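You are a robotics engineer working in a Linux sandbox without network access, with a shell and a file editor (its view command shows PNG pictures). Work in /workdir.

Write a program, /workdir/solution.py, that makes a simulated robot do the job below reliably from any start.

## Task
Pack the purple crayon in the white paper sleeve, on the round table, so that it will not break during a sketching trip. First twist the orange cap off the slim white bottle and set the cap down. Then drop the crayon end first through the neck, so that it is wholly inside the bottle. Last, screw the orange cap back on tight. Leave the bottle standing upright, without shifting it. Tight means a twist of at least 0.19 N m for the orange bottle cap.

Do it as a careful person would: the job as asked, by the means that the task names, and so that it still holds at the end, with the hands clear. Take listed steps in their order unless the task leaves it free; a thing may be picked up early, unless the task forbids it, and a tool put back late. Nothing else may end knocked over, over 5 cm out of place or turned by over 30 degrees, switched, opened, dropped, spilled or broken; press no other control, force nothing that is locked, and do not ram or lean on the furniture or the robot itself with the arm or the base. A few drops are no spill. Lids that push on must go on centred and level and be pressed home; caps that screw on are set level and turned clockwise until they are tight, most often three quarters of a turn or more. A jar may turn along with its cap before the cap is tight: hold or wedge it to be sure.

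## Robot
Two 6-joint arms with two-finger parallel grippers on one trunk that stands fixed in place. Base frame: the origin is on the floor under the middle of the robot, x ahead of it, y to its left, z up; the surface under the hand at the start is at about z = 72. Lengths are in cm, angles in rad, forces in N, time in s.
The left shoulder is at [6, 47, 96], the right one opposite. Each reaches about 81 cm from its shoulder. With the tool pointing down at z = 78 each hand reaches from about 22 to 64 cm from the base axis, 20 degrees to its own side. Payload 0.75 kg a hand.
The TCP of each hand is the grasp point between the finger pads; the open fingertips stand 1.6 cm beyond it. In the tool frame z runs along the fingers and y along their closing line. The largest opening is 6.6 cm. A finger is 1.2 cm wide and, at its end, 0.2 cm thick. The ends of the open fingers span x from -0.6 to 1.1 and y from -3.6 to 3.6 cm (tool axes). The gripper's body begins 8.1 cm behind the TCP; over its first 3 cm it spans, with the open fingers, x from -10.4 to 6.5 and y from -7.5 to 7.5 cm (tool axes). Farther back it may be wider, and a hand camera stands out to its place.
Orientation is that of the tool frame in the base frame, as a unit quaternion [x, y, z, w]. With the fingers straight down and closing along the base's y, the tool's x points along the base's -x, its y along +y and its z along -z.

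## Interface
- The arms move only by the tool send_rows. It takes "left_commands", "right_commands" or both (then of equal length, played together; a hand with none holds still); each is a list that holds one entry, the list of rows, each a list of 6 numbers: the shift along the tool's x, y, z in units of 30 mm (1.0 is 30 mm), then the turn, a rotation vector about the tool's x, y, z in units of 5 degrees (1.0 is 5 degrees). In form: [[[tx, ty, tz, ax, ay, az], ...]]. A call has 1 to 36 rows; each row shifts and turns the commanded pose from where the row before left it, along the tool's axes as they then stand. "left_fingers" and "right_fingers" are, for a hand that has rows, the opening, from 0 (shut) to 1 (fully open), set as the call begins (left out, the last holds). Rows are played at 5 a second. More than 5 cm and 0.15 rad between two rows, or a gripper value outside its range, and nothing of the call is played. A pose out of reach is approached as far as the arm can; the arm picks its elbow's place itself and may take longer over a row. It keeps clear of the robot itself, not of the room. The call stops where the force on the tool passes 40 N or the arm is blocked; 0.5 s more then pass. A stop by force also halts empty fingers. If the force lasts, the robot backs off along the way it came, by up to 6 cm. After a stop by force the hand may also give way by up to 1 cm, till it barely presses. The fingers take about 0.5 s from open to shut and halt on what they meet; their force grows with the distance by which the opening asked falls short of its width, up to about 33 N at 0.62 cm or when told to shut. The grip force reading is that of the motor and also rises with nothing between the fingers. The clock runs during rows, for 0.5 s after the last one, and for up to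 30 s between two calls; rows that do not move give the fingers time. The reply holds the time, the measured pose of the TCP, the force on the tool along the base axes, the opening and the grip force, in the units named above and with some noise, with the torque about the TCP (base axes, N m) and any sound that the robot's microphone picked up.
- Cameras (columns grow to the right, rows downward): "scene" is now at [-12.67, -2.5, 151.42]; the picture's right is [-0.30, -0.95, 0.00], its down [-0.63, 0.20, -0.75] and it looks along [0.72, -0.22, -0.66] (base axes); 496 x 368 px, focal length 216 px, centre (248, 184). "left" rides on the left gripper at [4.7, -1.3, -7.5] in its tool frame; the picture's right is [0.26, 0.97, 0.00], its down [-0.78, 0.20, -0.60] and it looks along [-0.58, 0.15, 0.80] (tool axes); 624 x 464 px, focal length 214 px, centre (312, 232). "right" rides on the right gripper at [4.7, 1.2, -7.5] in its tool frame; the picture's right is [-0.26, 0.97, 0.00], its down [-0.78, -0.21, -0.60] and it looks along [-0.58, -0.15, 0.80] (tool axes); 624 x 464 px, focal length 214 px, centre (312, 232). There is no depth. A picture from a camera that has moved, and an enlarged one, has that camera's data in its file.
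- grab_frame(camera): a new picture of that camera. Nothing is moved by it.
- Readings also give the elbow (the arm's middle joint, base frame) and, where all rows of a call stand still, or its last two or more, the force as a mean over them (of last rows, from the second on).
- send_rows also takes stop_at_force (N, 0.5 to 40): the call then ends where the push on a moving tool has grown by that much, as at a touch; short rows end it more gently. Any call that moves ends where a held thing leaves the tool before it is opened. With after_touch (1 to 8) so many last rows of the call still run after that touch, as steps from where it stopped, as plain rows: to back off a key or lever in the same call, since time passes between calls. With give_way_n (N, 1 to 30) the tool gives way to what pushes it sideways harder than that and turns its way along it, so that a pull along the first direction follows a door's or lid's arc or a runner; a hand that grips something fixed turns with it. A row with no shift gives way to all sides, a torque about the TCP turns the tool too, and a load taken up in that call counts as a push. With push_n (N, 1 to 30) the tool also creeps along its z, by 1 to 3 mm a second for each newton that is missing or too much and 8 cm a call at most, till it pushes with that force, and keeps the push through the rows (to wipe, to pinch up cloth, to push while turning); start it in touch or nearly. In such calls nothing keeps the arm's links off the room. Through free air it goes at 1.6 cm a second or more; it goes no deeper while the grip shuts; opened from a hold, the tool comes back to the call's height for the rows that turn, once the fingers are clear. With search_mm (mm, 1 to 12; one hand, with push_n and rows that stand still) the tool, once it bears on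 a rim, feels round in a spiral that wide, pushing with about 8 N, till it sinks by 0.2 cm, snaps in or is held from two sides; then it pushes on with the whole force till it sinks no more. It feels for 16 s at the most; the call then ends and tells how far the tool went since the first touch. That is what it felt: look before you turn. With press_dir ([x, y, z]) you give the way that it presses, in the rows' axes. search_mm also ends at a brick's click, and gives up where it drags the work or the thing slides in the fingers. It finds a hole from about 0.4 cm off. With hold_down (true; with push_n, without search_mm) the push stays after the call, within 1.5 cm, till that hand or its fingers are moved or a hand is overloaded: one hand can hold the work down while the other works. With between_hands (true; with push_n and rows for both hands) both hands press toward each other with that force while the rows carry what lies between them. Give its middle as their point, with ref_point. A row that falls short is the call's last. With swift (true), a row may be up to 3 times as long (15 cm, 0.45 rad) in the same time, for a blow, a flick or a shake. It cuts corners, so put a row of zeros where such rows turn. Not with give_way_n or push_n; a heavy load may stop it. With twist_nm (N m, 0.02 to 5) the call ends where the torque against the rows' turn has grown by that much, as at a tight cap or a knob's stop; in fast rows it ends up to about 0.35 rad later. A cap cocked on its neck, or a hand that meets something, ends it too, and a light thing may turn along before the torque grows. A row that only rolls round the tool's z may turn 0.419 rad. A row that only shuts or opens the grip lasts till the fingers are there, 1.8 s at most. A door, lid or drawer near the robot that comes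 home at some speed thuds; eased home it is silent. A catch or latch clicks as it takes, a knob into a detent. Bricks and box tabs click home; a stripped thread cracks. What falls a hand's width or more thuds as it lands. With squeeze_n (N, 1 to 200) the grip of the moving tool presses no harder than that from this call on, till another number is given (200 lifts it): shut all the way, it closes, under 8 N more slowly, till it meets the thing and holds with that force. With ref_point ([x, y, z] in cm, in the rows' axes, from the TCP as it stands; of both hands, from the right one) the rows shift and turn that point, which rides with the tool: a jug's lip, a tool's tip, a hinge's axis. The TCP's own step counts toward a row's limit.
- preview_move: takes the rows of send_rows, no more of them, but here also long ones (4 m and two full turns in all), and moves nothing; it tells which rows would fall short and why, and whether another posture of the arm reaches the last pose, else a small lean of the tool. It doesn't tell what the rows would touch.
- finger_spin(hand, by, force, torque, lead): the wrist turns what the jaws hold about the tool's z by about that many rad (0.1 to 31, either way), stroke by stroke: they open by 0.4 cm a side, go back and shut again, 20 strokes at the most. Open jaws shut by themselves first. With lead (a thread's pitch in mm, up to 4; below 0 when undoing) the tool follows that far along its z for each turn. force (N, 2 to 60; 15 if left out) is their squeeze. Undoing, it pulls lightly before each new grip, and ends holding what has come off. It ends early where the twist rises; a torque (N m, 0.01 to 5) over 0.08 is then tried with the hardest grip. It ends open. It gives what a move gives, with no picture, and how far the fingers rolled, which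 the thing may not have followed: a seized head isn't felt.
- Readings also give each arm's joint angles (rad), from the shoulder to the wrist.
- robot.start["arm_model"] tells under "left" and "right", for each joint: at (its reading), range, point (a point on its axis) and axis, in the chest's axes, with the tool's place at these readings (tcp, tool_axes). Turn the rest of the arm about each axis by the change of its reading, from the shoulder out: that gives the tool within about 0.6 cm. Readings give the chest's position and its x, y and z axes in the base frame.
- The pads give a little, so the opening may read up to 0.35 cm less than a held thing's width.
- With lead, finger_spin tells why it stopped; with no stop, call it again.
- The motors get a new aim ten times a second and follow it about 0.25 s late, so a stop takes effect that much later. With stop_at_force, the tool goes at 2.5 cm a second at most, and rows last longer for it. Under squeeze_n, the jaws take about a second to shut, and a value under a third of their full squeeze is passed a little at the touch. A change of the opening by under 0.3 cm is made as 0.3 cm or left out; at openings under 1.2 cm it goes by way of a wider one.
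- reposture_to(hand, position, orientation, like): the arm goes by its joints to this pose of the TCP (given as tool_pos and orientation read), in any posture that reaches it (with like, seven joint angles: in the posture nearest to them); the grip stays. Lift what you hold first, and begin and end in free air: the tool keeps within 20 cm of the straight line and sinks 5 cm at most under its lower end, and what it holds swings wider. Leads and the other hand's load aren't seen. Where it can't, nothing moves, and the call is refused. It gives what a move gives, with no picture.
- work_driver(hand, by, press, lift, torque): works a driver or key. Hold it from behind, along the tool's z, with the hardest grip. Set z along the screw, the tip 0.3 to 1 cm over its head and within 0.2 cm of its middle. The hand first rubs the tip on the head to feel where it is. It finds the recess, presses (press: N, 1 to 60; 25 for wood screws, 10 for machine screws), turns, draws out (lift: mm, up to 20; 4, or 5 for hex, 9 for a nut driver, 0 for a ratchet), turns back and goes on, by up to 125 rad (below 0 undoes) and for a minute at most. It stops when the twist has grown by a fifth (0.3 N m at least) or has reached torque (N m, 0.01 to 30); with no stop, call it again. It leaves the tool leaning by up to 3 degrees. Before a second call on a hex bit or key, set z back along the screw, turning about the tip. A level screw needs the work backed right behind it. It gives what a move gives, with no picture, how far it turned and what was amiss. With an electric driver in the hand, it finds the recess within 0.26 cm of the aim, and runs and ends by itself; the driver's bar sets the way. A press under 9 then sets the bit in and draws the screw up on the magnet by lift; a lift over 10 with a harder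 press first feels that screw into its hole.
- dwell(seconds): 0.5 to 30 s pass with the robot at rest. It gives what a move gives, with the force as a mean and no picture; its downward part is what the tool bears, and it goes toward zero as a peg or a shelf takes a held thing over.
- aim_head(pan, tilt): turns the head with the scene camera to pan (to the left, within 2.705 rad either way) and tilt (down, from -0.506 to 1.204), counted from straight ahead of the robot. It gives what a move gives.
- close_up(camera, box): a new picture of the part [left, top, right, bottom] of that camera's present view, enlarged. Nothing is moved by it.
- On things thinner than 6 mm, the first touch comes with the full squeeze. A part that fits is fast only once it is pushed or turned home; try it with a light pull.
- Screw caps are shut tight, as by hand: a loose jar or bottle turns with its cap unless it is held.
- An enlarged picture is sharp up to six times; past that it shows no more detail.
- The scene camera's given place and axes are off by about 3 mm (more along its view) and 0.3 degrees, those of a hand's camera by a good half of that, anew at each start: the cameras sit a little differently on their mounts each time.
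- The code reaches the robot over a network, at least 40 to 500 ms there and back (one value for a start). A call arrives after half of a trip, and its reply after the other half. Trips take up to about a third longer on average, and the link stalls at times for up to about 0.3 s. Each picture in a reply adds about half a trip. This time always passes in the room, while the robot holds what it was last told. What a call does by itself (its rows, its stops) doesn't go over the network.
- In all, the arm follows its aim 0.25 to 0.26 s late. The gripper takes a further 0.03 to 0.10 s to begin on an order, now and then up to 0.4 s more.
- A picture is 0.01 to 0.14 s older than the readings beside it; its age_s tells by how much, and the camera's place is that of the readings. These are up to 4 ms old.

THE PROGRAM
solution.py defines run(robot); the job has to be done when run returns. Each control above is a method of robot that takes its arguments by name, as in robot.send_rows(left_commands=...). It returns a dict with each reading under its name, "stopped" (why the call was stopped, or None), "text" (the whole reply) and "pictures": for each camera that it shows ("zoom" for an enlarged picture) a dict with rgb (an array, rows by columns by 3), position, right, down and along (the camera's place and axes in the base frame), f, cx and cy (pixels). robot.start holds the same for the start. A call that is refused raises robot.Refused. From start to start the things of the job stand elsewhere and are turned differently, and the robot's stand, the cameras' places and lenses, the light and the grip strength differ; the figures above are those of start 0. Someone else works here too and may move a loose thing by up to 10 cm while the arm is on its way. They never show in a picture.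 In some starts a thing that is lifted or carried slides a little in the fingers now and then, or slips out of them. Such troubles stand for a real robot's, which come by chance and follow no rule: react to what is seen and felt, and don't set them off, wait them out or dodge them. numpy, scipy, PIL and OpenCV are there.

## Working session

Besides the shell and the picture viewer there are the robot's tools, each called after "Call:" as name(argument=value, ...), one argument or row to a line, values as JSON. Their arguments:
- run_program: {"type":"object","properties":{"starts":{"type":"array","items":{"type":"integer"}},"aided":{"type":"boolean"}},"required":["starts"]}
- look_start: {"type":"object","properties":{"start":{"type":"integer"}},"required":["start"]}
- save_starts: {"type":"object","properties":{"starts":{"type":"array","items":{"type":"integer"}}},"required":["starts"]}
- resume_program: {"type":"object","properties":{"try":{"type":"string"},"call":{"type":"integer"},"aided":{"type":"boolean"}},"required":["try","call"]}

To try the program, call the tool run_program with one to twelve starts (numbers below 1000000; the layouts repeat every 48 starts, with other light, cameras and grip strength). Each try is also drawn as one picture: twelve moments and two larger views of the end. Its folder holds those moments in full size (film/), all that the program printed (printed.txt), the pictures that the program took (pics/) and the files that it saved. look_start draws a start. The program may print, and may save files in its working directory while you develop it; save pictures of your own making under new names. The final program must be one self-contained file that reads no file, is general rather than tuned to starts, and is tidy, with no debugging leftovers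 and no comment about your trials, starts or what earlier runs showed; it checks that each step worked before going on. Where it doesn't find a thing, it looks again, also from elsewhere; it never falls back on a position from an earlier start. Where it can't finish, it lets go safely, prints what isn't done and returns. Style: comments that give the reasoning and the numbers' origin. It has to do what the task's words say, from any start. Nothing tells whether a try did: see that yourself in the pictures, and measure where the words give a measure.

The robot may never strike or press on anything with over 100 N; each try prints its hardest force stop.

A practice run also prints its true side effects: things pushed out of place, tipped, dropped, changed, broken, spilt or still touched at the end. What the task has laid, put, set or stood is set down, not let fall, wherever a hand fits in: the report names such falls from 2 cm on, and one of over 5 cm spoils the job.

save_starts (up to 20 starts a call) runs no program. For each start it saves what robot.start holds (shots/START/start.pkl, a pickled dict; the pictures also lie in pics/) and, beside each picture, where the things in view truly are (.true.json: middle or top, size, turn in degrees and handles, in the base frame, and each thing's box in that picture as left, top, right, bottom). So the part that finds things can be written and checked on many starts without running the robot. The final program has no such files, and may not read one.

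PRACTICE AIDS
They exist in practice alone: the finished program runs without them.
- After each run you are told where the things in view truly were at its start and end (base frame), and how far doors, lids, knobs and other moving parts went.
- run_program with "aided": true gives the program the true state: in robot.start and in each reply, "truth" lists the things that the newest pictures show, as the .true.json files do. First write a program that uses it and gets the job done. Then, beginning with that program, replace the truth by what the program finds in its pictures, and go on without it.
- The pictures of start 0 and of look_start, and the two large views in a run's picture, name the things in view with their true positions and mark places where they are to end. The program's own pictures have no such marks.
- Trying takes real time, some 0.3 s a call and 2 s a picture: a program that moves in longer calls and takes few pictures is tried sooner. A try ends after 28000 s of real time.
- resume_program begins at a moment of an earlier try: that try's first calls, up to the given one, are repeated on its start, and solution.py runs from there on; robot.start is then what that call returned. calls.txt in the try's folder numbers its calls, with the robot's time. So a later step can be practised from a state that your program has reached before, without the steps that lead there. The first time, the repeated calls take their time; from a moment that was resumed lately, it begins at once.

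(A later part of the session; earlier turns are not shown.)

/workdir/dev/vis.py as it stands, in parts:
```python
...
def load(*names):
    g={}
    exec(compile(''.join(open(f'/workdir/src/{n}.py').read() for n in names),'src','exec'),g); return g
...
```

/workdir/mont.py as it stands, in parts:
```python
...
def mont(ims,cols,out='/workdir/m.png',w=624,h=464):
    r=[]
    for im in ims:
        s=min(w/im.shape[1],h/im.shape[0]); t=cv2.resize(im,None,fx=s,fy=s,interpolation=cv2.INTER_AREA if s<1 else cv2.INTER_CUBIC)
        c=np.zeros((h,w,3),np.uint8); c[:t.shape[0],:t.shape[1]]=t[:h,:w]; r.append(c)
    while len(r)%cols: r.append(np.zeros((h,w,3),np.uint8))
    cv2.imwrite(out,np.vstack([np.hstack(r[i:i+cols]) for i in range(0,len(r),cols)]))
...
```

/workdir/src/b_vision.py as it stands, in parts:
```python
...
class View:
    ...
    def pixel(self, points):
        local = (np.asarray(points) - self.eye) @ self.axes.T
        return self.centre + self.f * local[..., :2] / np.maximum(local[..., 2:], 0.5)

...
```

```bash
cd /workdir; ls; ls runs | tail -30; wc -l src/* dev/*; cat src/a_head.py src/b_vision.py
```

```text
dev
lay.py
m.png
m_010_start17.png
m_010_start19.png
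mont.py
old
pics
runs
shots
solution.py
src
start0
003_start13
004_start13
005_start13
006_start13
007_start13
008_start13
009_start13
010_start17
010_start19
011_start19
012_start19
013_start0
013_start1
013_start11
013_start12
013_start15
013_start22
013_start23
013_start30
013_start32
013_start5
013_start6
013_start9
   50 src/a_head.py
  175 src/b_vision.py
  249 src/c_arm.py
   22 dev/an1.py
    5 dev/an10.py
   21 dev/an11.py
   17 dev/an12.py
   12 dev/an2.py
   20 dev/an3.py
   10 dev/an4.py
   13 dev/an5.py
   33 dev/an6.py
   25 dev/an7.py
   22 dev/an8.py
   19 dev/an9.py
   53 dev/base.py
  294 dev/cal.pkl
   24 dev/e1.py
   33 dev/e10.py
   26 dev/e2.py
   36 dev/e3.py
   23 dev/e4.py
   24 dev/e5.py
   28 dev/e6.py
   24 dev/e7.py
   23 dev/e8.py
   14 dev/e9.py
    8 dev/edges.py
   39 dev/harness.py
   30 dev/kin.py
   28 dev/vis.py
 1400 total
from collections import namedtuple

import cv2
import numpy as np
from scipy.optimize import least_squares
from scipy.spatial.transform import Rotation

norm = np.linalg.norm
UP = np.array([0.0, 0.0, 1.0])
TABLE = 72.0
OPEN = 6.6

BODY = np.array([(0, 1.35), (0.15, 1.5), (12.2, 1.5), (13.2, 1.1)])
NECK = np.array([(13.2, 1.1), (15.0, 1.1)])
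CAP = np.array([(0, 1.55), (2.3, 1.55), (2.4, 1.45)])
CAP_SEAT = 13.4


def unit(v):
    return np.asarray(v, float) / norm(v)


def turn(rotvec):
    return cv2.Rodrigues(np.asarray(rotvec, float))[0]


def rotvec(matrix):
    return Rotation.from_matrix(matrix).as_rotvec()


def frame(z, x):
    """Axes (as columns) with z as given and x as near to the given one as can be."""
    z = unit(z)
    x = unit(x - z * np.dot(x, z))
    return np.column_stack([x, np.cross(z, x), z])


def square_to(axis):
    """Two unit vectors square to the axis and to each other."""
    return frame(axis, np.eye(3)[np.argmin(np.abs(axis))]).T[:2]


def bend(a, b):
    """The smallest rotation that takes direction a to direction b."""
    cross = np.cross(unit(a), unit(b))
    return turn(cross / max(norm(cross), 1e-9) * np.arctan2(norm(cross), unit(a) @ unit(b)))


def angle(a, b):
    return np.degrees(np.arccos(np.clip(unit(a) @ unit(b), -1, 1)))


Seen = namedtuple("Seen", "base axis share doubt dbg")


class View:
    """A picture with its pinhole camera."""

    def __init__(self, picture):
        self.rgb = np.asarray(picture["rgb"], np.float32)
        self.eye = np.asarray(picture["position"], float)
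        self.axes = np.array([picture["right"], picture["down"], picture["along"]], float)
        self.f = picture["f"]
        self.centre = np.array([picture["cx"], picture["cy"]]) - 0.5   # pixel centres are whole numbers
        self.size = np.array(self.rgb.shape[1::-1])

    def pixel(self, points):
        local = (np.asarray(points) - self.eye) @ self.axes.T
        return self.centre + self.f * local[..., :2] / np.maximum(local[..., 2:], 0.5)

    def ray(self, uv):
        flat = (np.asarray(uv) - self.centre) / self.f
        return np.concatenate([flat, np.ones_like(flat[..., :1])], -1) @ self.axes

    def scale(self, point):
        """Pixels per cm at that point."""
        return self.f / max((point - self.eye) @ self.axes[2], 0.5)

    def holds(self, uv, margin=0):
        return np.all((uv >= margin) & (uv <= self.size - 1 - margin), -1)

    def sample(self, uv, image=None):
        image = self.rgb if image is None else image
        uv = np.asarray(uv, np.float32)
        out = cv2.remap(image, uv.reshape(-1, uv.shape[-2], 2), None, cv2.INTER_LINEAR,
                        borderMode=cv2.BORDER_REPLICATE)
        return out.reshape(uv.shape[:-1] + image.shape[2:])


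def pale(rgb):
    r, g, b = np.moveaxis(rgb, -1, 0)
    return np.minimum((r + 8) / (0.6 * g + 0.4 * b + 8), 1.1)


def orange(rgb):
    r, g, b = np.moveaxis(rgb, -1, 0)
    return np.clip((np.minimum(r, 2.0 * g) - b) / (r + 25), 0, 0.7)


def rings(base, axis, profile, count=72):
    phi = np.arange(count) * 2 * np.pi / count
    circle = np.column_stack([np.cos(phi), np.sin(phi)]) @ square_to(axis)
    return np.vstack([base + s * axis + r * circle for s, r in profile])


def outline(view, base, axis, parts, gap=5.0):
    """Points on the visible outline: places, outward normals in the picture, part numbers."""
    found = []
    for number, (profile, _) in enumerate(parts):
        points = rings(base, axis, profile)
        hull = cv2.convexHull(view.pixel(points).astype(np.float32), returnPoints=False)[:, 0]
        points = points[np.append(hull, hull[0])]
        uv = view.pixel(points)
        side = np.diff(uv, axis=0)
        length = np.maximum(norm(side, axis=1), 1e-6)
        ends = np.append(0, np.cumsum(length))
        at = np.arange(0, ends[-1], max(gap, ends[-1] / 400))
        i = np.searchsorted(ends, at, side="right") - 1
        share = (at - ends[i]) / length[i]
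        depth = np.maximum((points - view.eye) @ view.axes[2], 0.5)
        share = share * depth[i] / (share * depth[i] + (1 - share) * depth[i + 1])
        place = points[i] + share[:, None] * (points[i + 1] - points[i])
        normal = np.column_stack([side[i, 1], -side[i, 0]]) / length[i, None]
        seen = view.holds(view.pixel(place), 4)
        # a point is hidden where its line of sight passes through another part
        sight = place[:, None] + np.linspace(0, 1, 150)[:, None] * (view.eye - place)[:, None] - base
        height = sight @ axis
        radius = norm(sight - height[..., None] * axis, axis=-1)
        for other, (shape, _) in enumerate(parts):
            if other != number:
                seen &= ~np.any(radius < np.interp(height, *shape.T, left=-1, right=-1) + 0.04, 1)
        found.append((place[seen], normal[seen], np.full(seen.sum(), number)))
    return [np.concatenate(column) for column in zip(*found)]


def find_edges(view, uv, normal, look, reach):
    """How far out along each normal the thing's colour ends, and how clear that edge is."""
    steps = np.arange(-int(reach) - 5, int(reach) + 6)
    tangent = normal[:, ::-1] * [-1, 1]
    strip = np.mean([view.sample(uv[:, None] + steps[:, None] * normal[:, None] + k * tangent[:, None])
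                     for k in (-1.5, -0.5, 0.5, 1.5)], 0)
    inner = (strip[:, 2:-8] + strip[:, 3:-7]) / 2
    outer = (strip[:, 7:-3] + strip[:, 8:-2]) / 2
    contrast = look(inner) - look(outer)
    slope = norm(strip[:, 6:-4] - strip[:, 4:-6], axis=-1)
    rows = np.arange(len(uv))
    score = np.maximum(contrast, 0) * np.sqrt(slope)
    best = np.argmax(score * (1 - 0.3 * (steps[5:-5] / max(reach, 1)) ** 2), 1)
    # to a fraction of a pixel: the middle of the step from the inner to the outer colour
    change = (inner - outer)[rows, best]
    near = strip[rows[:, None], best[:, None] + np.arange(2, 9)]
    fall = np.maximum(-np.diff(np.einsum("nkc,nc->nk", near, change), axis=1), 0) ** 2 + 1e-9
    offset = steps[5:-5][best] + fall @ np.arange(-2.5, 3) / fall.sum(1)
    return offset, contrast[rows, best], inner[rows, best]


def fit(view, base, axis, parts, reach=0.6, free=(2.0, 2.0, 0.1), hidden=None):
    """Refine the pose of a turned shape on its outline."""
    base0, axis0 = base, axis
    reach = reach * view.scale(base + axis * np.mean([p[:, 0].mean() for p, _ in parts]))
    for reach in np.maximum(reach * np.array([1, 0.7, 0.4, 0.2, 0.1, 0.05]), 3):
        place, normal, part = outline(view, base, axis, parts)
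        if hidden is not None:
            keep = ~hidden(view, place)
            place, normal, part = place[keep], normal[keep], part[keep]
        if len(place) < 10:
            return None
        uv = view.pixel(place)
        offset, weight = np.zeros((2, len(place)))
        for number, (_, look) in enumerate(parts):
            mine = part == number
            if mine.any():
                offset[mine], contrast, colour = find_edges(view, uv[mine], normal[mine], look, reach)
                bright = colour[:, 0] > 0.4 * np.median(colour[:, 0])
                weight[mine] = np.clip((contrast - 0.03) / 0.12, 0, 1) * bright
        across = square_to(axis)
        moves = [np.broadcast_to(e, place.shape) for e in np.eye(3)]
        moves += [np.outer((place - base) @ axis, e) - np.outer((place - base) @ e, axis) for e in across]
        jac = np.column_stack([np.sum((view.pixel(place + 1e-3 * m) - uv) * normal, 1) / 1e-3 for m in moves])
        prior = np.diag(1 / np.square([free[0], free[0], free[1], free[2], free[2]]))
        back = np.append(base0 - base, across @ (axis0 - axis))
        step = np.zeros(5)
        for width in np.geomspace(reach, max(reach / 6, 0.7), 8):
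            w = weight / (1 + ((offset - jac @ step) / width) ** 2) ** 2
            info = jac.T @ (w[:, None] * jac) / 4 + prior
            step = np.linalg.solve(info, jac.T @ (w * offset) / 4 + prior @ back)
        base, axis = base + step[:3], unit(axis + step[3:] @ across)
    good = (weight > 0.3) & (np.abs(offset - jac @ step) < 1.5)
    share = np.array([good[part == k].mean() if np.any(part == k) else 0 for k in range(len(parts))])
    return Seen(base, axis, share, np.linalg.inv(info), (uv, normal, offset, weight, good, place, part))


def snap(view, base, axis, parts, swing=0.14, twist=0.1, hidden=None):
    """Coarse search: the turn of the camera that lays the outline on the clearest edges."""
    place, normal, part = outline(view, base, axis, parts)
    if hidden is not None:
        keep = ~hidden(view, place)
        place, normal, part = place[keep], normal[keep], part[keep]
    if len(place) < 10:
        return base, axis
    thin = slice(None, None, len(place) // 120 + 1)
    place, normal, part = place[thin], normal[thin], part[thin]
    middle = place.mean(0)
    blur = max(1.5, 0.2 * min(p[:, 1].max() for p, _ in parts) * view.scale(middle))
    slopes = []
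    for _, look in parts:
        smooth = cv2.GaussianBlur(look(view.rgb).astype(np.float32), (0, 0), blur)
        slopes.append(np.dstack(np.gradient(smooth)[::-1]) * blur * 2.5)
    along = unit(middle - view.eye)
    grid = np.arange(-swing, swing + 1e-6, max(blur / view.f, swing / 25))
    pairs = np.stack(np.meshgrid(grid, grid), -1).reshape(-1, 2)
    best = (-np.inf, None)
    for roll in np.linspace(-twist, twist, 7):
        turns = Rotation.from_rotvec(pairs @ square_to(along) + roll * along).as_matrix()
        uv = view.pixel(view.eye + np.einsum("kij,nj->kni", turns, place - view.eye))
        score = np.zeros(len(turns))
        for number, slope in enumerate(slopes):
            mine = part == number
            if mine.any():
                edge = -np.sum(view.sample(uv[:, mine], slope) * normal[mine], -1)
                score += np.sum(np.clip(edge, -0.05, 0.2) * view.holds(uv[:, mine]), 1)
        score *= 1 - 0.1 * np.sum(pairs ** 2, 1) / swing ** 2
        if score.max() > best[0]:
            best = score.max(), turns[score.argmax()]
    return view.eye + best[1] @ (base - view.eye), best[1] @ axis
```

```bash
cd /workdir; cat src/c_arm.py; cat dev/harness.py; cat dev/vis.py; cat dev/e10.py; cat mont.py
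```

```text
class Trouble(Exception):
    """A step has not worked."""


class Link:
    """The robot's calls; keeps the newest readings."""

    def __init__(self, robot):
        self.robot = robot
        self.now = dict(robot.start)

    def __call__(self, name, **arguments):
        try:
            reply = getattr(self.robot, name)(**arguments)
        except self.robot.Refused as refusal:
            raise Trouble(f"{name} was refused: {refusal}") from None
        self.now.update({key: value for key, value in reply.items() if value is not None})
        return reply


def about_z(a):
    return np.array([[np.cos(a), -np.sin(a), 0], [np.sin(a), np.cos(a), 0], [0, 0, 1]])


def about_y(a):
    return np.array([[np.cos(a), 0, np.sin(a)], [0, 1, 0], [-np.sin(a), 0, np.cos(a)]])


class Chain:
    """An arm's geometry: waist, shoulder, elbow and a wrist whose three axes meet."""

    LIVE = [0, 1, 3, 4, 5, 6]   # the third of the seven listed joints does not move

    def __init__(self, model, chest):
        points = np.array(model["point"] + [model["tcp"]]) + chest
        self.shoulder = points[1]
        self.upper, self.fore, self.nose = norm(np.diff(points[[1, 3, 5, 7]], axis=0), axis=1)
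        self.kink = np.arccos((points[3, 2] - points[1, 2]) / self.upper) - model["at"][1]
        mirror = np.sign(model["axis"][0][2])
        self.signs = np.array([mirror, 1, 1, mirror, 1, mirror])
        self.limits = np.sort(np.array(model["range"])[self.LIVE].T * self.signs, axis=0)

    def forward(self, q):
        waist = about_z(q[0])
        forearm = waist @ about_y(q[1] + q[2])
        axes = forearm @ about_z(q[3]) @ about_y(q[4]) @ about_z(q[5])
        elbow = self.shoulder + self.upper * waist @ about_y(q[1] + self.kink)[:, 2]
        return elbow + self.fore * forearm[:, 2] + self.nose * axes[:, 2], axes

    def slack(self, place, axes):
        """How much farther from the shoulder the wrist could be."""
        return self.upper + self.fore - norm(place - self.nose * axes[:, 2] - self.shoulder)

    def inverse(self, place, axes):
        """Both wrist postures with the elbow up; none if the pose is out of reach."""
        wrist = place - self.nose * axes[:, 2] - self.shoulder
        span = norm(wrist)
        if not 5 < span < self.upper + self.fore - 0.05:
            return []
        spread = (self.upper ** 2 - self.fore ** 2) / span
        up, down = np.arccos((span + spread) / 2 / self.upper), np.arccos((span - spread) / 2 / self.fore)
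        yaw, lean = np.arctan2(wrist[1], wrist[0]), np.arccos(wrist[2] / span)
        rest = (about_z(yaw) @ about_y(lean + down)).T @ axes
        return [np.array([yaw, lean - up - self.kink, up + down + self.kink,
                          np.arctan2(s * rest[1, 2], s * rest[0, 2]), s * np.arccos(np.clip(rest[2, 2], -1, 1)),
                          np.arctan2(s * rest[2, 1], -s * rest[2, 0])]) for s in (1, -1)]


class Arm:
    """One arm. Poses are true ones, as far as the camera has shown; joint angles are read ones."""

    def __init__(self, link, hand):
        self.link, self.hand = link, hand
        self.chain = Chain(link.now["arm_model"][hand], link.now["chest position"])
        self.shoulder = self.chain.shoulder
        self.errors = np.zeros(12)   # joint zeros; shift and turn of the camera on its mount
        self.sightings = []
        self.droop = np.zeros(6)
        self.aim = self.chain.forward(self.joints)
        self.picture = link.now["pictures"][hand]
        place, axes = self.aim
        lens = View(self.picture)
        self.lens = axes.T @ (lens.eye - place), lens.axes @ axes

    def read(self, name):
        return self.link.now[f"{self.hand}_{name}"]

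    @property
    def joints(self):
        """The encoders' steps of 1.5 mrad, refined with the finer reading of the tool's place."""
        q = np.array(self.read("joint angles"))[Chain.LIVE] * self.chain.signs
        place = self.chain.forward(q)[0]
        jac = np.column_stack([(self.chain.forward(q + d)[0] - place) / 1e-4 for d in 1e-4 * np.eye(6)])
        return q + np.linalg.solve(jac.T @ jac + 200 * np.eye(6), jac.T @ (self.read("tool_pos") - place))

    def forward(self, q):
        return self.chain.forward(q + self.errors[:6])

    @property
    def pose(self):
        return self.forward(self.joints)

    def postures(self, place, axes, margin=0.0):
        found = [(q - self.errors[:6] + np.pi) % (2 * np.pi) - np.pi for q in self.chain.inverse(place, axes)]
        low, high = self.chain.limits
        return [q for q in found if np.all((q >= low + margin) & (q <= high - margin))]

    def nearest(self, place, axes, like, margin=0.0):
        return min(self.postures(place, axes, margin), key=lambda q: norm(q - like), default=None)

    def outward(self, place):
        return unit((place - self.shoulder) * [1, 1, 0])

    def pitched(self, place, pitch):
        """Tool axes pointing away from the shoulder and down by pitch degrees, the camera below."""
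        out, a = self.outward(place), np.radians(pitch)
        return frame(out * np.cos(a) - UP * np.sin(a), -out * np.sin(a) - UP * np.cos(a))

    # --- the hand's camera

    def camera(self, q, eye, axes, errors):
        """The true place and axes of the camera from those that are given at these joints."""
        (read, read_axes), (true, true_axes) = self.chain.forward(q), self.chain.forward(q + errors[:6])
        return (true + true_axes @ (read_axes.T @ (eye - read) + errors[6:9]),
                axes @ read_axes @ (true_axes @ turn(errors[9:])).T)

    def correct(self, view, q=None):
        view.given = getattr(view, "given", None) or (self.joints if q is None else q, view.eye, view.axes)
        view.eye, view.axes = self.camera(*view.given, self.errors)
        return view

    def view_at(self, q):
        view = View(self.picture)
        place, axes = self.chain.forward(q)
        view.eye, view.axes = place + axes @ self.lens[0], self.lens[1] @ axes.T
        return self.correct(view, q)

    def look(self, points, margin=0.08):
        return self.correct(close_up(self.link, self.hand, self.view_at(self.joints), points, margin))

    def learn(self, view, seen, foot):
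        """Add a sighting of the upright bottle at a known place, and fit the errors to all sightings."""
        # beyond the picture's own doubt, play in the gears leaves about 1 mm and 0.2 degrees
        doubt = seen.doubt + np.diag(np.square([0.1, 0.1, 0.1, 0.0035, 0.0035]))
        self.sightings.append((view.given, view.axes @ (seen.base - view.eye), view.axes @ seen.axis, foot,
                               square_to(seen.axis), np.linalg.cholesky(np.linalg.inv(doubt)).T))
        # joint zeros are off by degrees, the camera by 2 mm and 0.2 degrees
        usual = np.array([0.02, 0.025, 0.025, 0.05, 0.05, 0.05] + [0.2] * 3 + [0.004] * 3)

        def misses(scaled):
            out = [scaled]
            for given, base, axis, place, across, weight in self.sightings:
                eye, axes = self.camera(*given, scaled * usual)
                out.append(weight @ np.append(eye + base @ axes - place, across @ (axis @ axes - UP)))
            return np.concatenate(out)

        best = least_squares(misses, self.errors / usual, loss="soft_l1", f_scale=2.0)
        self.errors = best.x * usual
        return np.abs(best.fun[-5:]).max()

    # --- motion

    def band(self, q):
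        """How far the command must lie from a joint before it slides: the middle and half width.

        The middle is the sag under the links' weight, the half width the friction (rad, measured
        by turning each joint back and forth).
        """
        upper, fore = np.sin(q[1] + self.chain.kink), np.sin(q[1] + q[2])
        nose = self.chain.forward(q)[1][:, 2] @ about_z(q[0])[:, 0]
        sag = np.array([0, 0.021 * upper + 0.0075 * fore, 0.0066 * fore + 0.0014 * nose, 0, 0.0044 * nose, 0])
        return self.droop - sag, np.array([0.003, 0.019, 0.006, 0.003, 0.004, 0.004])

    def rows_to(self, poses):
        """Rows that lead the command through these read poses, within the limits of a row."""
        rows = []
        for place, axes in poses:
            start, start_axes = self.aim
            spin = rotvec(start_axes.T @ axes)
            count = int(max(norm(place - start) / 4.5, norm(spin) / 0.14)) + 1
            for i in range(count):
                shift = (start_axes @ turn(spin * i / count)).T @ (place - start) / count
                rows.append([float(v) for v in np.append(shift / 3.0, np.degrees(spin / count) / 5.0)])
            self.aim = place, axes
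        return rows

    def send(self, rows, fingers=None, **options):
        if fingers is not None:
            options[f"{self.hand}_fingers"] = float(np.clip(fingers / OPEN, 0, 1))
        for i in range(0, len(rows), 36):
            reply = self.link("send_rows", **{f"{self.hand}_commands": [rows[i:i + 36]]}, **options)
            if reply["stopped"]:
                self.aim = self.chain.forward(self.joints)   # a stop sets the command to the measured pose
                return reply["stopped"]
        return None

    def line(self, place, axes=None, step=2.0, free=True, **options):
        """Go straight. The command leads each joint by its friction, and then goes back to neutral."""
        path = [self.joints]
        start, start_axes = self.forward(path[0])
        spin = rotvec(start_axes.T @ axes) if axes is not None else np.zeros(3)
        count = int(max(norm(place - start) / step, norm(spin) / 0.1)) + 1
        for share in np.arange(1, count + 1) / count:
            path.append(self.nearest(start + share * (place - start), start_axes @ turn(share * spin), path[-1]))
            if path[-1] is None or np.abs(path[-1] - path[-2]).max() > 0.6:
                raise Trouble(f"the {self.hand} arm has no straight way to {np.round(place, 1)}")
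        aims, way = [], np.zeros(6)
        for before, q in zip(path, path[1:]):
            way = np.clip(way + (q - before) / 0.003, -1, 1)
            middle, half = self.band(q)
            aims += [before + middle + way * half] * (not aims) + [q + middle + way * half]
        stopped = self.send(self.rows_to([self.chain.forward(q) for q in aims + [aims[-1], path[-1] + middle]]),
                            **options)
        self.link.note('edge', self.hand, path[0], path[-1], way, self.joints, free, self.droop.copy())
        if free and not stopped:
            self.droop += 0.4 * np.clip(path[-1] - self.joints, -0.015, 0.015)
        return stopped

    def settle(self, place, axes, within=0.15, tries=4, step=2.0):
        """Go straight, and again till the tool is there; its height scatters three times as much."""
        for _ in range(tries):
            self.line(place, axes, step)
            here, here_axes = self.pose
            miss = norm((here - place) * [1, 1, 0.35])
            print('    settle', self.hand, (here - place).round(2), np.degrees(rotvec(here_axes @ axes.T)).round(2))
            if miss < within and norm(rotvec(here_axes.T @ axes)) < 0.1 * within:
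                break
        return miss

    def swing(self, q):
        """Go by the joints."""
        place, axes = self.chain.forward(q + self.band(q)[0])
        reply = self.link("reposture_to", hand=self.hand, position=[float(v) for v in place],
                          orientation=[float(v) for v in Rotation.from_matrix(axes).as_quat()],
                          like=[float(v) for v in np.insert(q * self.chain.signs, 2, 0.0)])
        self.aim = self.chain.forward(self.joints) if reply["stopped"] else (place, axes)
        return reply["stopped"]


def close_up(link, camera, whole, points, margin):
    """An enlarged picture that holds these points, with a margin (rad) round them."""
    uv = whole.pixel(points)
    low, high = uv.min(0) - margin * whole.f, uv.max(0) + margin * whole.f
    half = whole.size * np.clip(np.max((high - low) / whole.size), 1 / 6, 1) / 2
    middle = np.clip((low + high) / 2, half, whole.size - half)
    box = [int(round(v)) for v in np.append(middle - half, middle + half)]
    return View(link("close_up", camera=camera, box=box)["pictures"]["zoom"])


import pickle as _pk, time as _tm
np.set_printoptions(suppress=True, precision=2, linewidth=200)
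class Rec:
    def __init__(s, robot):
        s._r = robot; s.start = robot.start; s.Refused = robot.Refused; s.log = [('start','',{},dict(robot.start))]; s.notes = []
    def __getattr__(s, name):
        f = getattr(s._r, name)
        def g(**k):
            r = f(**k)
            s.log.append((name, '', k, {a: (b if a != 'pictures' else {c: dict(d) for c, d in b.items()}) for a, b in r.items()}))
            extra = [l for l in r['text'].split('\n') if not l.startswith(('left_', 'right_', 'chest', 'head', 'time')) and 'joints allow' not in l and 'of its own' not in l and name!='grab_frame']
            if extra or r.get('stopped'): print('  #%d %s' % (len(s.log) - 1, name), r.get('stopped'), extra)
            return r
        return g
    def save(s):
        _pk.dump(s.log, open('log.pkl', 'wb')); _pk.dump(s.notes, open('notes.pkl', 'wb'))
def _note(s, *a): s.robot.notes.append((len(s.robot.log) - 1,) + a)
Link.note = _note
def truth(r): return {x['name']: x for x in r['truth']}
def state(arm, tag=''):
    print('#%d' % (len(arm.link.robot.log) - 1), tag, arm.hand, 't', arm.link.now['time_s'], 'pos', arm.pose[0], 'F', arm.read('contact_force'), 'M', arm.read('moment'), 'w', arm.read('grip_width'), arm.read('grip_force'), 'q', arm.read('joint angles'))
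def restore(robot, run, n):
    log = _pk.load(open('/workdir/runs/%s/log.pkl' % run, 'rb'))[:n + 1]
    now = robot.start; robot.start = log[0][3]; robot.log = log
    link = Link(robot); arms = {h: Arm(link, h) for h in ('left', 'right')}
    for name, _, k, r in log[1:]:
        link.now.update({a: b for a, b in r.items() if b is not None})
        if name == 'reposture_to': arms[k['hand']].aim = np.array(k['position']), Rotation.from_quat(k['orientation']).as_matrix()
        if name == 'send_rows':
            for h, a in arms.items():
                for row in k.get(h + '_commands', [[]])[0]:
                    p, R = a.aim; a.aim = p + R @ np.array(row[:3]) * 3, R @ turn(np.radians(np.array(row[3:]) * 5))
    link.now.update({a: b for a, b in now.items() if b is not None})
    return link, arms['left'], arms['right']
def tr(link):
    T = truth(link.now)
    print('   truth', [(k[:6], T[k]['centre'], T[k]['yaw'], T[k]['tilt']) for k in ('empty varnish bottle', 'orange bottle cap', 'crayon') if k in T])
import sys,pickle,numpy as np,cv2
sys.path.insert(0,'/workdir')
from mont import mont
np.set_printoptions(suppress=True,precision=3,linewidth=200)
def load(*names):
    g={}
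    exec(compile(''.join(open(f'/workdir/src/{n}.py').read() for n in names),'src','exec'),g); return g
def draw(view,r,txt=''):
    im=np.ascontiguousarray(view.rgb[:,:,::-1].astype(np.uint8))
    if r is not None:
        uv,n,off,w,good=r.dbg[:5]
        for u,nn,o,ww,g in zip(uv,n,off,w,good):
            cv2.circle(im,tuple(((u+(nn*o if g else 0))*16).astype(int)),16,(0,255,0) if g else (0,0,255),-1,cv2.LINE_AA,4)
    cv2.putText(im,txt,(3,14),0,0.5,(0,255,255),1)
    return im
def pics(run):
    return [(tag,c,p,r) for name,tag,k,r in pickle.load(open(f'/workdir/runs/{run}/log.pkl','rb')) for c,p in r.get('pictures',{}).items()]

class R0:
    Refused=RuntimeError
def replay(run,g):
    log=pickle.load(open(f'/workdir/runs/{run}/log.pkl','rb'))
    rb=R0(); rb.start=log[0][3]; link=g['Link'](rb); arms={h:g['Arm'](link,h) for h in ('left','right')}
    def it():
        for i,(name,_,k,r) in enumerate(log[1:],1):
            link.now.update({a:c for a,c in r.items() if c is not None})
            yield i,name,k,r
    return link,arms,{t['name']:t for t in rb.start.get('truth',[])},it()

CAPPED=[(BODY,pale),(CAP+[CAP_SEAT,0],orange)]
def park(A):
    p=np.array([24,np.sign(A.shoulder[1])*38,104.]); A.swing(A.nearest(p,A.pitched(p,90),np.array([0,0,2,0,1.4,0])))
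def run(robot):
    robot=Rec(robot); link=Link(robot)
    try:
        T=truth(robot.start); b=np.array(T['empty varnish bottle']['centre']); b[2]=72; c=np.array(T['crayon']['centre'])
        L,R=Arm(link,'left'),Arm(link,'right')
        park(L); park(R)
        scene=View(robot.start['pictures']['scene'])
        close_up(link,'scene',scene,np.array([[x,y,z] for x in (24,68) for y in (-38,30) for z in (72,80)]),0)
        close_up(link,'scene',scene,np.array([b,b+16*UP]),0)
        close_up(link,'scene',scene,np.array([c]),0)
        A=min((L,R),key=lambda a:norm(a.shoulder-c))
        out=A.outward(b); left=np.cross(UP,out)
        for back,side,height,roll,steep in [(12,9,22,0,0),(2,0,23,1.4,0),(2,0,23,-1.4,0),(12,-9,22,0,0),(20,0,21,0,0),(14,0,23,0,35)]:
            for more in range(0,50,2):
                p=b-(back+more)*out+side*left+height*UP
                z=turn(left*np.radians(steep))@unit(b+9*UP-p)
                ax=frame(z,-out-UP)@about_z(roll)
                q=A.nearest(p,ax,np.array([0,0,2,0,1.4,0]),0.1)
                if q is not None and A.chain.slack(p,ax)>1: break
            A.swing(q)
            v=A.look(rings(b,UP,np.vstack([BODY,CAP+[CAP_SEAT,0]]),8),0.16 if not A.sightings else 0.08)
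            f=fit(v,*snap(v,b,UP,CAPPED),CAPPED); m=A.learn(v,f,b)
            print(A.hand,q,(f.base+10*f.axis-b-10*UP),np.degrees(f.axis[:2]),f.share,'miss',round(m,1),np.degrees(A.errors[:6]),A.errors[6:9])
        out=A.outward(c)
        for more in range(0,50,2):
            p=c-more*out+22*UP; ax=frame(c-p,-out-UP); q=A.nearest(p,ax,np.array([0,0,2,0,1.4,0]),0.1)
            if q is not None and A.chain.slack(p,ax)>1: break
        A.swing(q); A.look(np.array([c]),0.2); link('grab_frame',camera=A.hand)
    finally: robot.save()
import sys,cv2,numpy as np
def mont(ims,cols,out='/workdir/m.png',w=624,h=464):
    r=[]
    for im in ims:
        s=min(w/im.shape[1],h/im.shape[0]); t=cv2.resize(im,None,fx=s,fy=s,interpolation=cv2.INTER_AREA if s<1 else cv2.INTER_CUBIC)
        c=np.zeros((h,w,3),np.uint8); c[:t.shape[0],:t.shape[1]]=t[:h,:w]; r.append(c)
    while len(r)%cols: r.append(np.zeros((h,w,3),np.uint8))
    cv2.imwrite(out,np.vstack([np.hstack(r[i:i+cols]) for i in range(0,len(r),cols)]))
if __name__=='__main__':
    ims=[]
    for f in sys.argv[2:]:
        im=cv2.imread(f); cv2.putText(im,f.split('/')[-1],(3,14),0,0.5,(0,255,255),1); ims.append(im)
    mont(ims,int(sys.argv[1]))
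```

```bash
cd /workdir; cat > dev/an13.py <<'E'
import sys; sys.path.insert(0,'dev')
from vis import *
idx=int(sys.argv[1]); ims=[]
for s in sys.argv[2:]:
    log=pickle.load(open(f'runs/013_start{s}/log.pkl','rb'))
    r=log[idx][3]
    if 'pictures' not in r or not r['pictures']: continue
    p=list(r['pictures'].values())[0]
    im=np.ascontiguousarray(p['rgb'][:,:,::-1]); cv2.putText(im,s,(3,20),0,0.7,(0,255,255),2); ims.append(im); print(s,im.shape,p['f'])
mont(ims,3,w=496,h=368)
E
python dev/an13.py 3 0 5 9 11 12 15 22 30 6; python - <<'E'
import pickle
log=pickle.load(open('/workdir/runs/013_start0/log.pkl','rb'))
print(log[0][3]['truth'])
print([(i,l[0]) for i,l in enumerate(log)])
E
```

```text
0 (368, 496, 3) 543.1
5 (368, 496, 3) 555.5
9 (368, 496, 3) 551.8
11 (368, 496, 3) 550.6
12 (368, 496, 3) 518.1
15 (368, 496, 3) 554.4
22 (368, 496, 3) 555.3
30 (368, 496, 3) 544.3
6 (368, 496, 3) 568.9
[{'name': 'empty varnish bottle', 'centre': [54.2, -12.2, 79.5], 'size': [3.0, 3.0, 15.0], 'yaw': -52.0, 'tilt': 0, 'foot_top_z': [72.0, 87.0]}, {'name': 'crayon', 'centre': [39.4, 1.5, 72.4], 'size': [9.2, 0.8, 0.8], 'yaw': 23.0, 'tilt': 0, 'foot_top_z': [72.0, 72.8]}, {'name': 'orange bottle cap', 'centre': [54.2, -12.2, 86.6], 'size': [3.1, 3.1, 2.4], 'yaw': -52.0, 'tilt': 0, 'foot_top_z': [85.4, 87.8]}, {'name': 'white bottle cap', 'centre': [30.0, -40.0, 73.1], 'size': [3.4, 3.4, 2.2], 'yaw': -135.0, 'tilt': 0, 'foot_top_z': [72.0, 74.2]}]
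[(0, 'start'), (1, 'reposture_to'), (2, 'reposture_to'), (3, 'close_up'), (4, 'close_up'), (5, 'close_up'), (6, 'reposture_to'), (7, 'close_up'), (8, 'reposture_to'), (9, 'close_up'), (10, 'reposture_to'), (11, 'close_up'), (12, 'reposture_to'), (13, 'close_up'), (14, 'reposture_to'), (15, 'close_up'), (16, 'reposture_to'), (17, 'close_up'), (18, 'reposture_to'), (19, 'close_up'), (20, 'grab_frame')]
```

View /workdir/m.png

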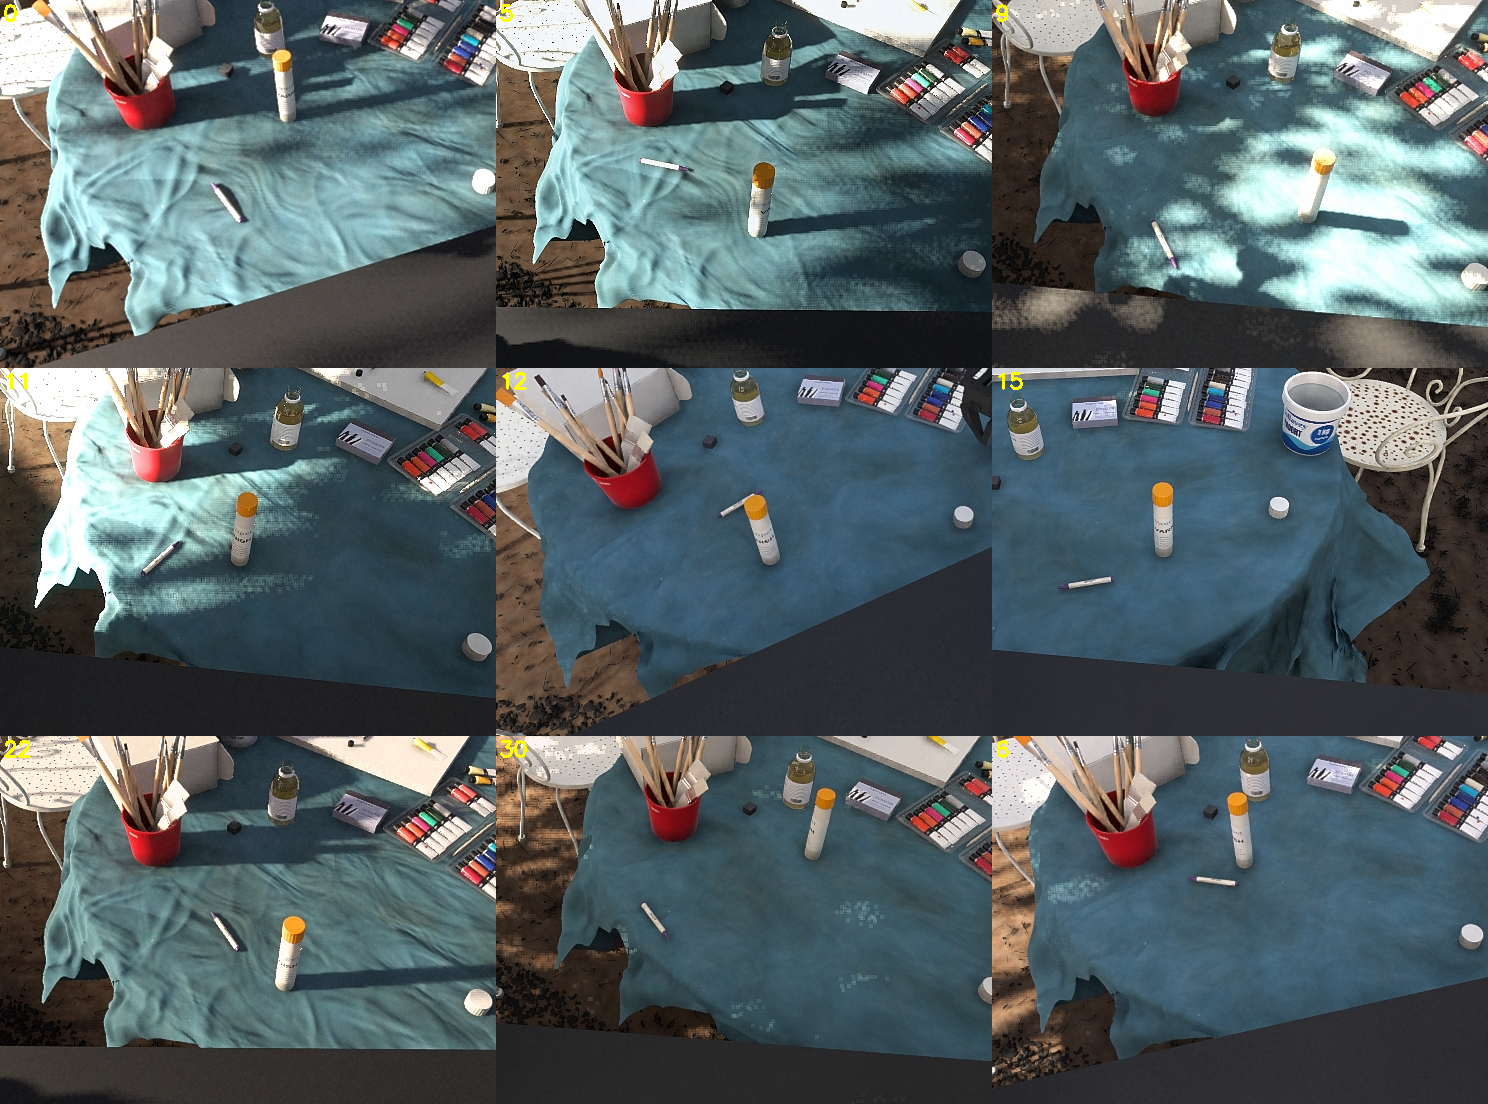

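```bash
cd /workdir; python - <<'E'
import sys; sys.path.insert(0,'dev')
from vis import *
g=load('a_head','b_vision','c_arm')
ims=[]
for s in [0,1,5,9,11,12,15,22,23,30,32,6]:
    log=pickle.load(open(f'runs/013_start{s}/log.pkl','rb'))
    T={t['name']:t for t in log[0][3]['truth']}
    v=g['View'](log[5][3]['pictures']['zoom']); uv=v.pixel(np.array(T['crayon']['centre'])).astype(int)
    im=np.ascontiguousarray(v.rgb[max(uv[1]-90,0):uv[1]+90,max(uv[0]-90,0):uv[0]+90,::-1].astype(np.uint8)); ims.append(im); print(s,T['crayon']['centre'],T['crayon']['yaw'],v.f)
for s in [0,5,9,11,12,15,22,23,30,32,6]:
    log=pickle.load(open(f'runs/013_start{s}/log.pkl','rb'))
    v=g['View'](log[19][3]['pictures']['zoom'])
    im=np.ascontiguousarray(v.rgb[:,80:544,::-1].astype(np.uint8)); ims.append(im)
mont(ims,6,w=260,h=260)
E
```

```text
0 [39.4, 1.5, 72.4] 23.0 1289.1
1 [53.0, -12.5, 72.4] -70.0 1333.4
5 [49.4, 8.6, 72.4] -103.0 1195.9
9 [31.5, 7.2, 72.4] -150.0 1420.3
11 [41.4, 9.0, 72.4] -36.0 1539.0
12 [51.1, -4.6, 72.4] -75.0 1178.3
15 [35.6, 19.9, 72.4] 107.0 1486.0
22 [43.7, -0.8, 72.4] 30.0 1352.5
23 [38.1, 7.1, 72.4] -179.0 1428.4
30 [42.9, 10.1, 72.4] -142.0 1348.3
32 [37.6, -6.8, 72.4] -48.0 1217.2
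6 [52.0, -0.9, 72.4] 68.0 1522.2
```

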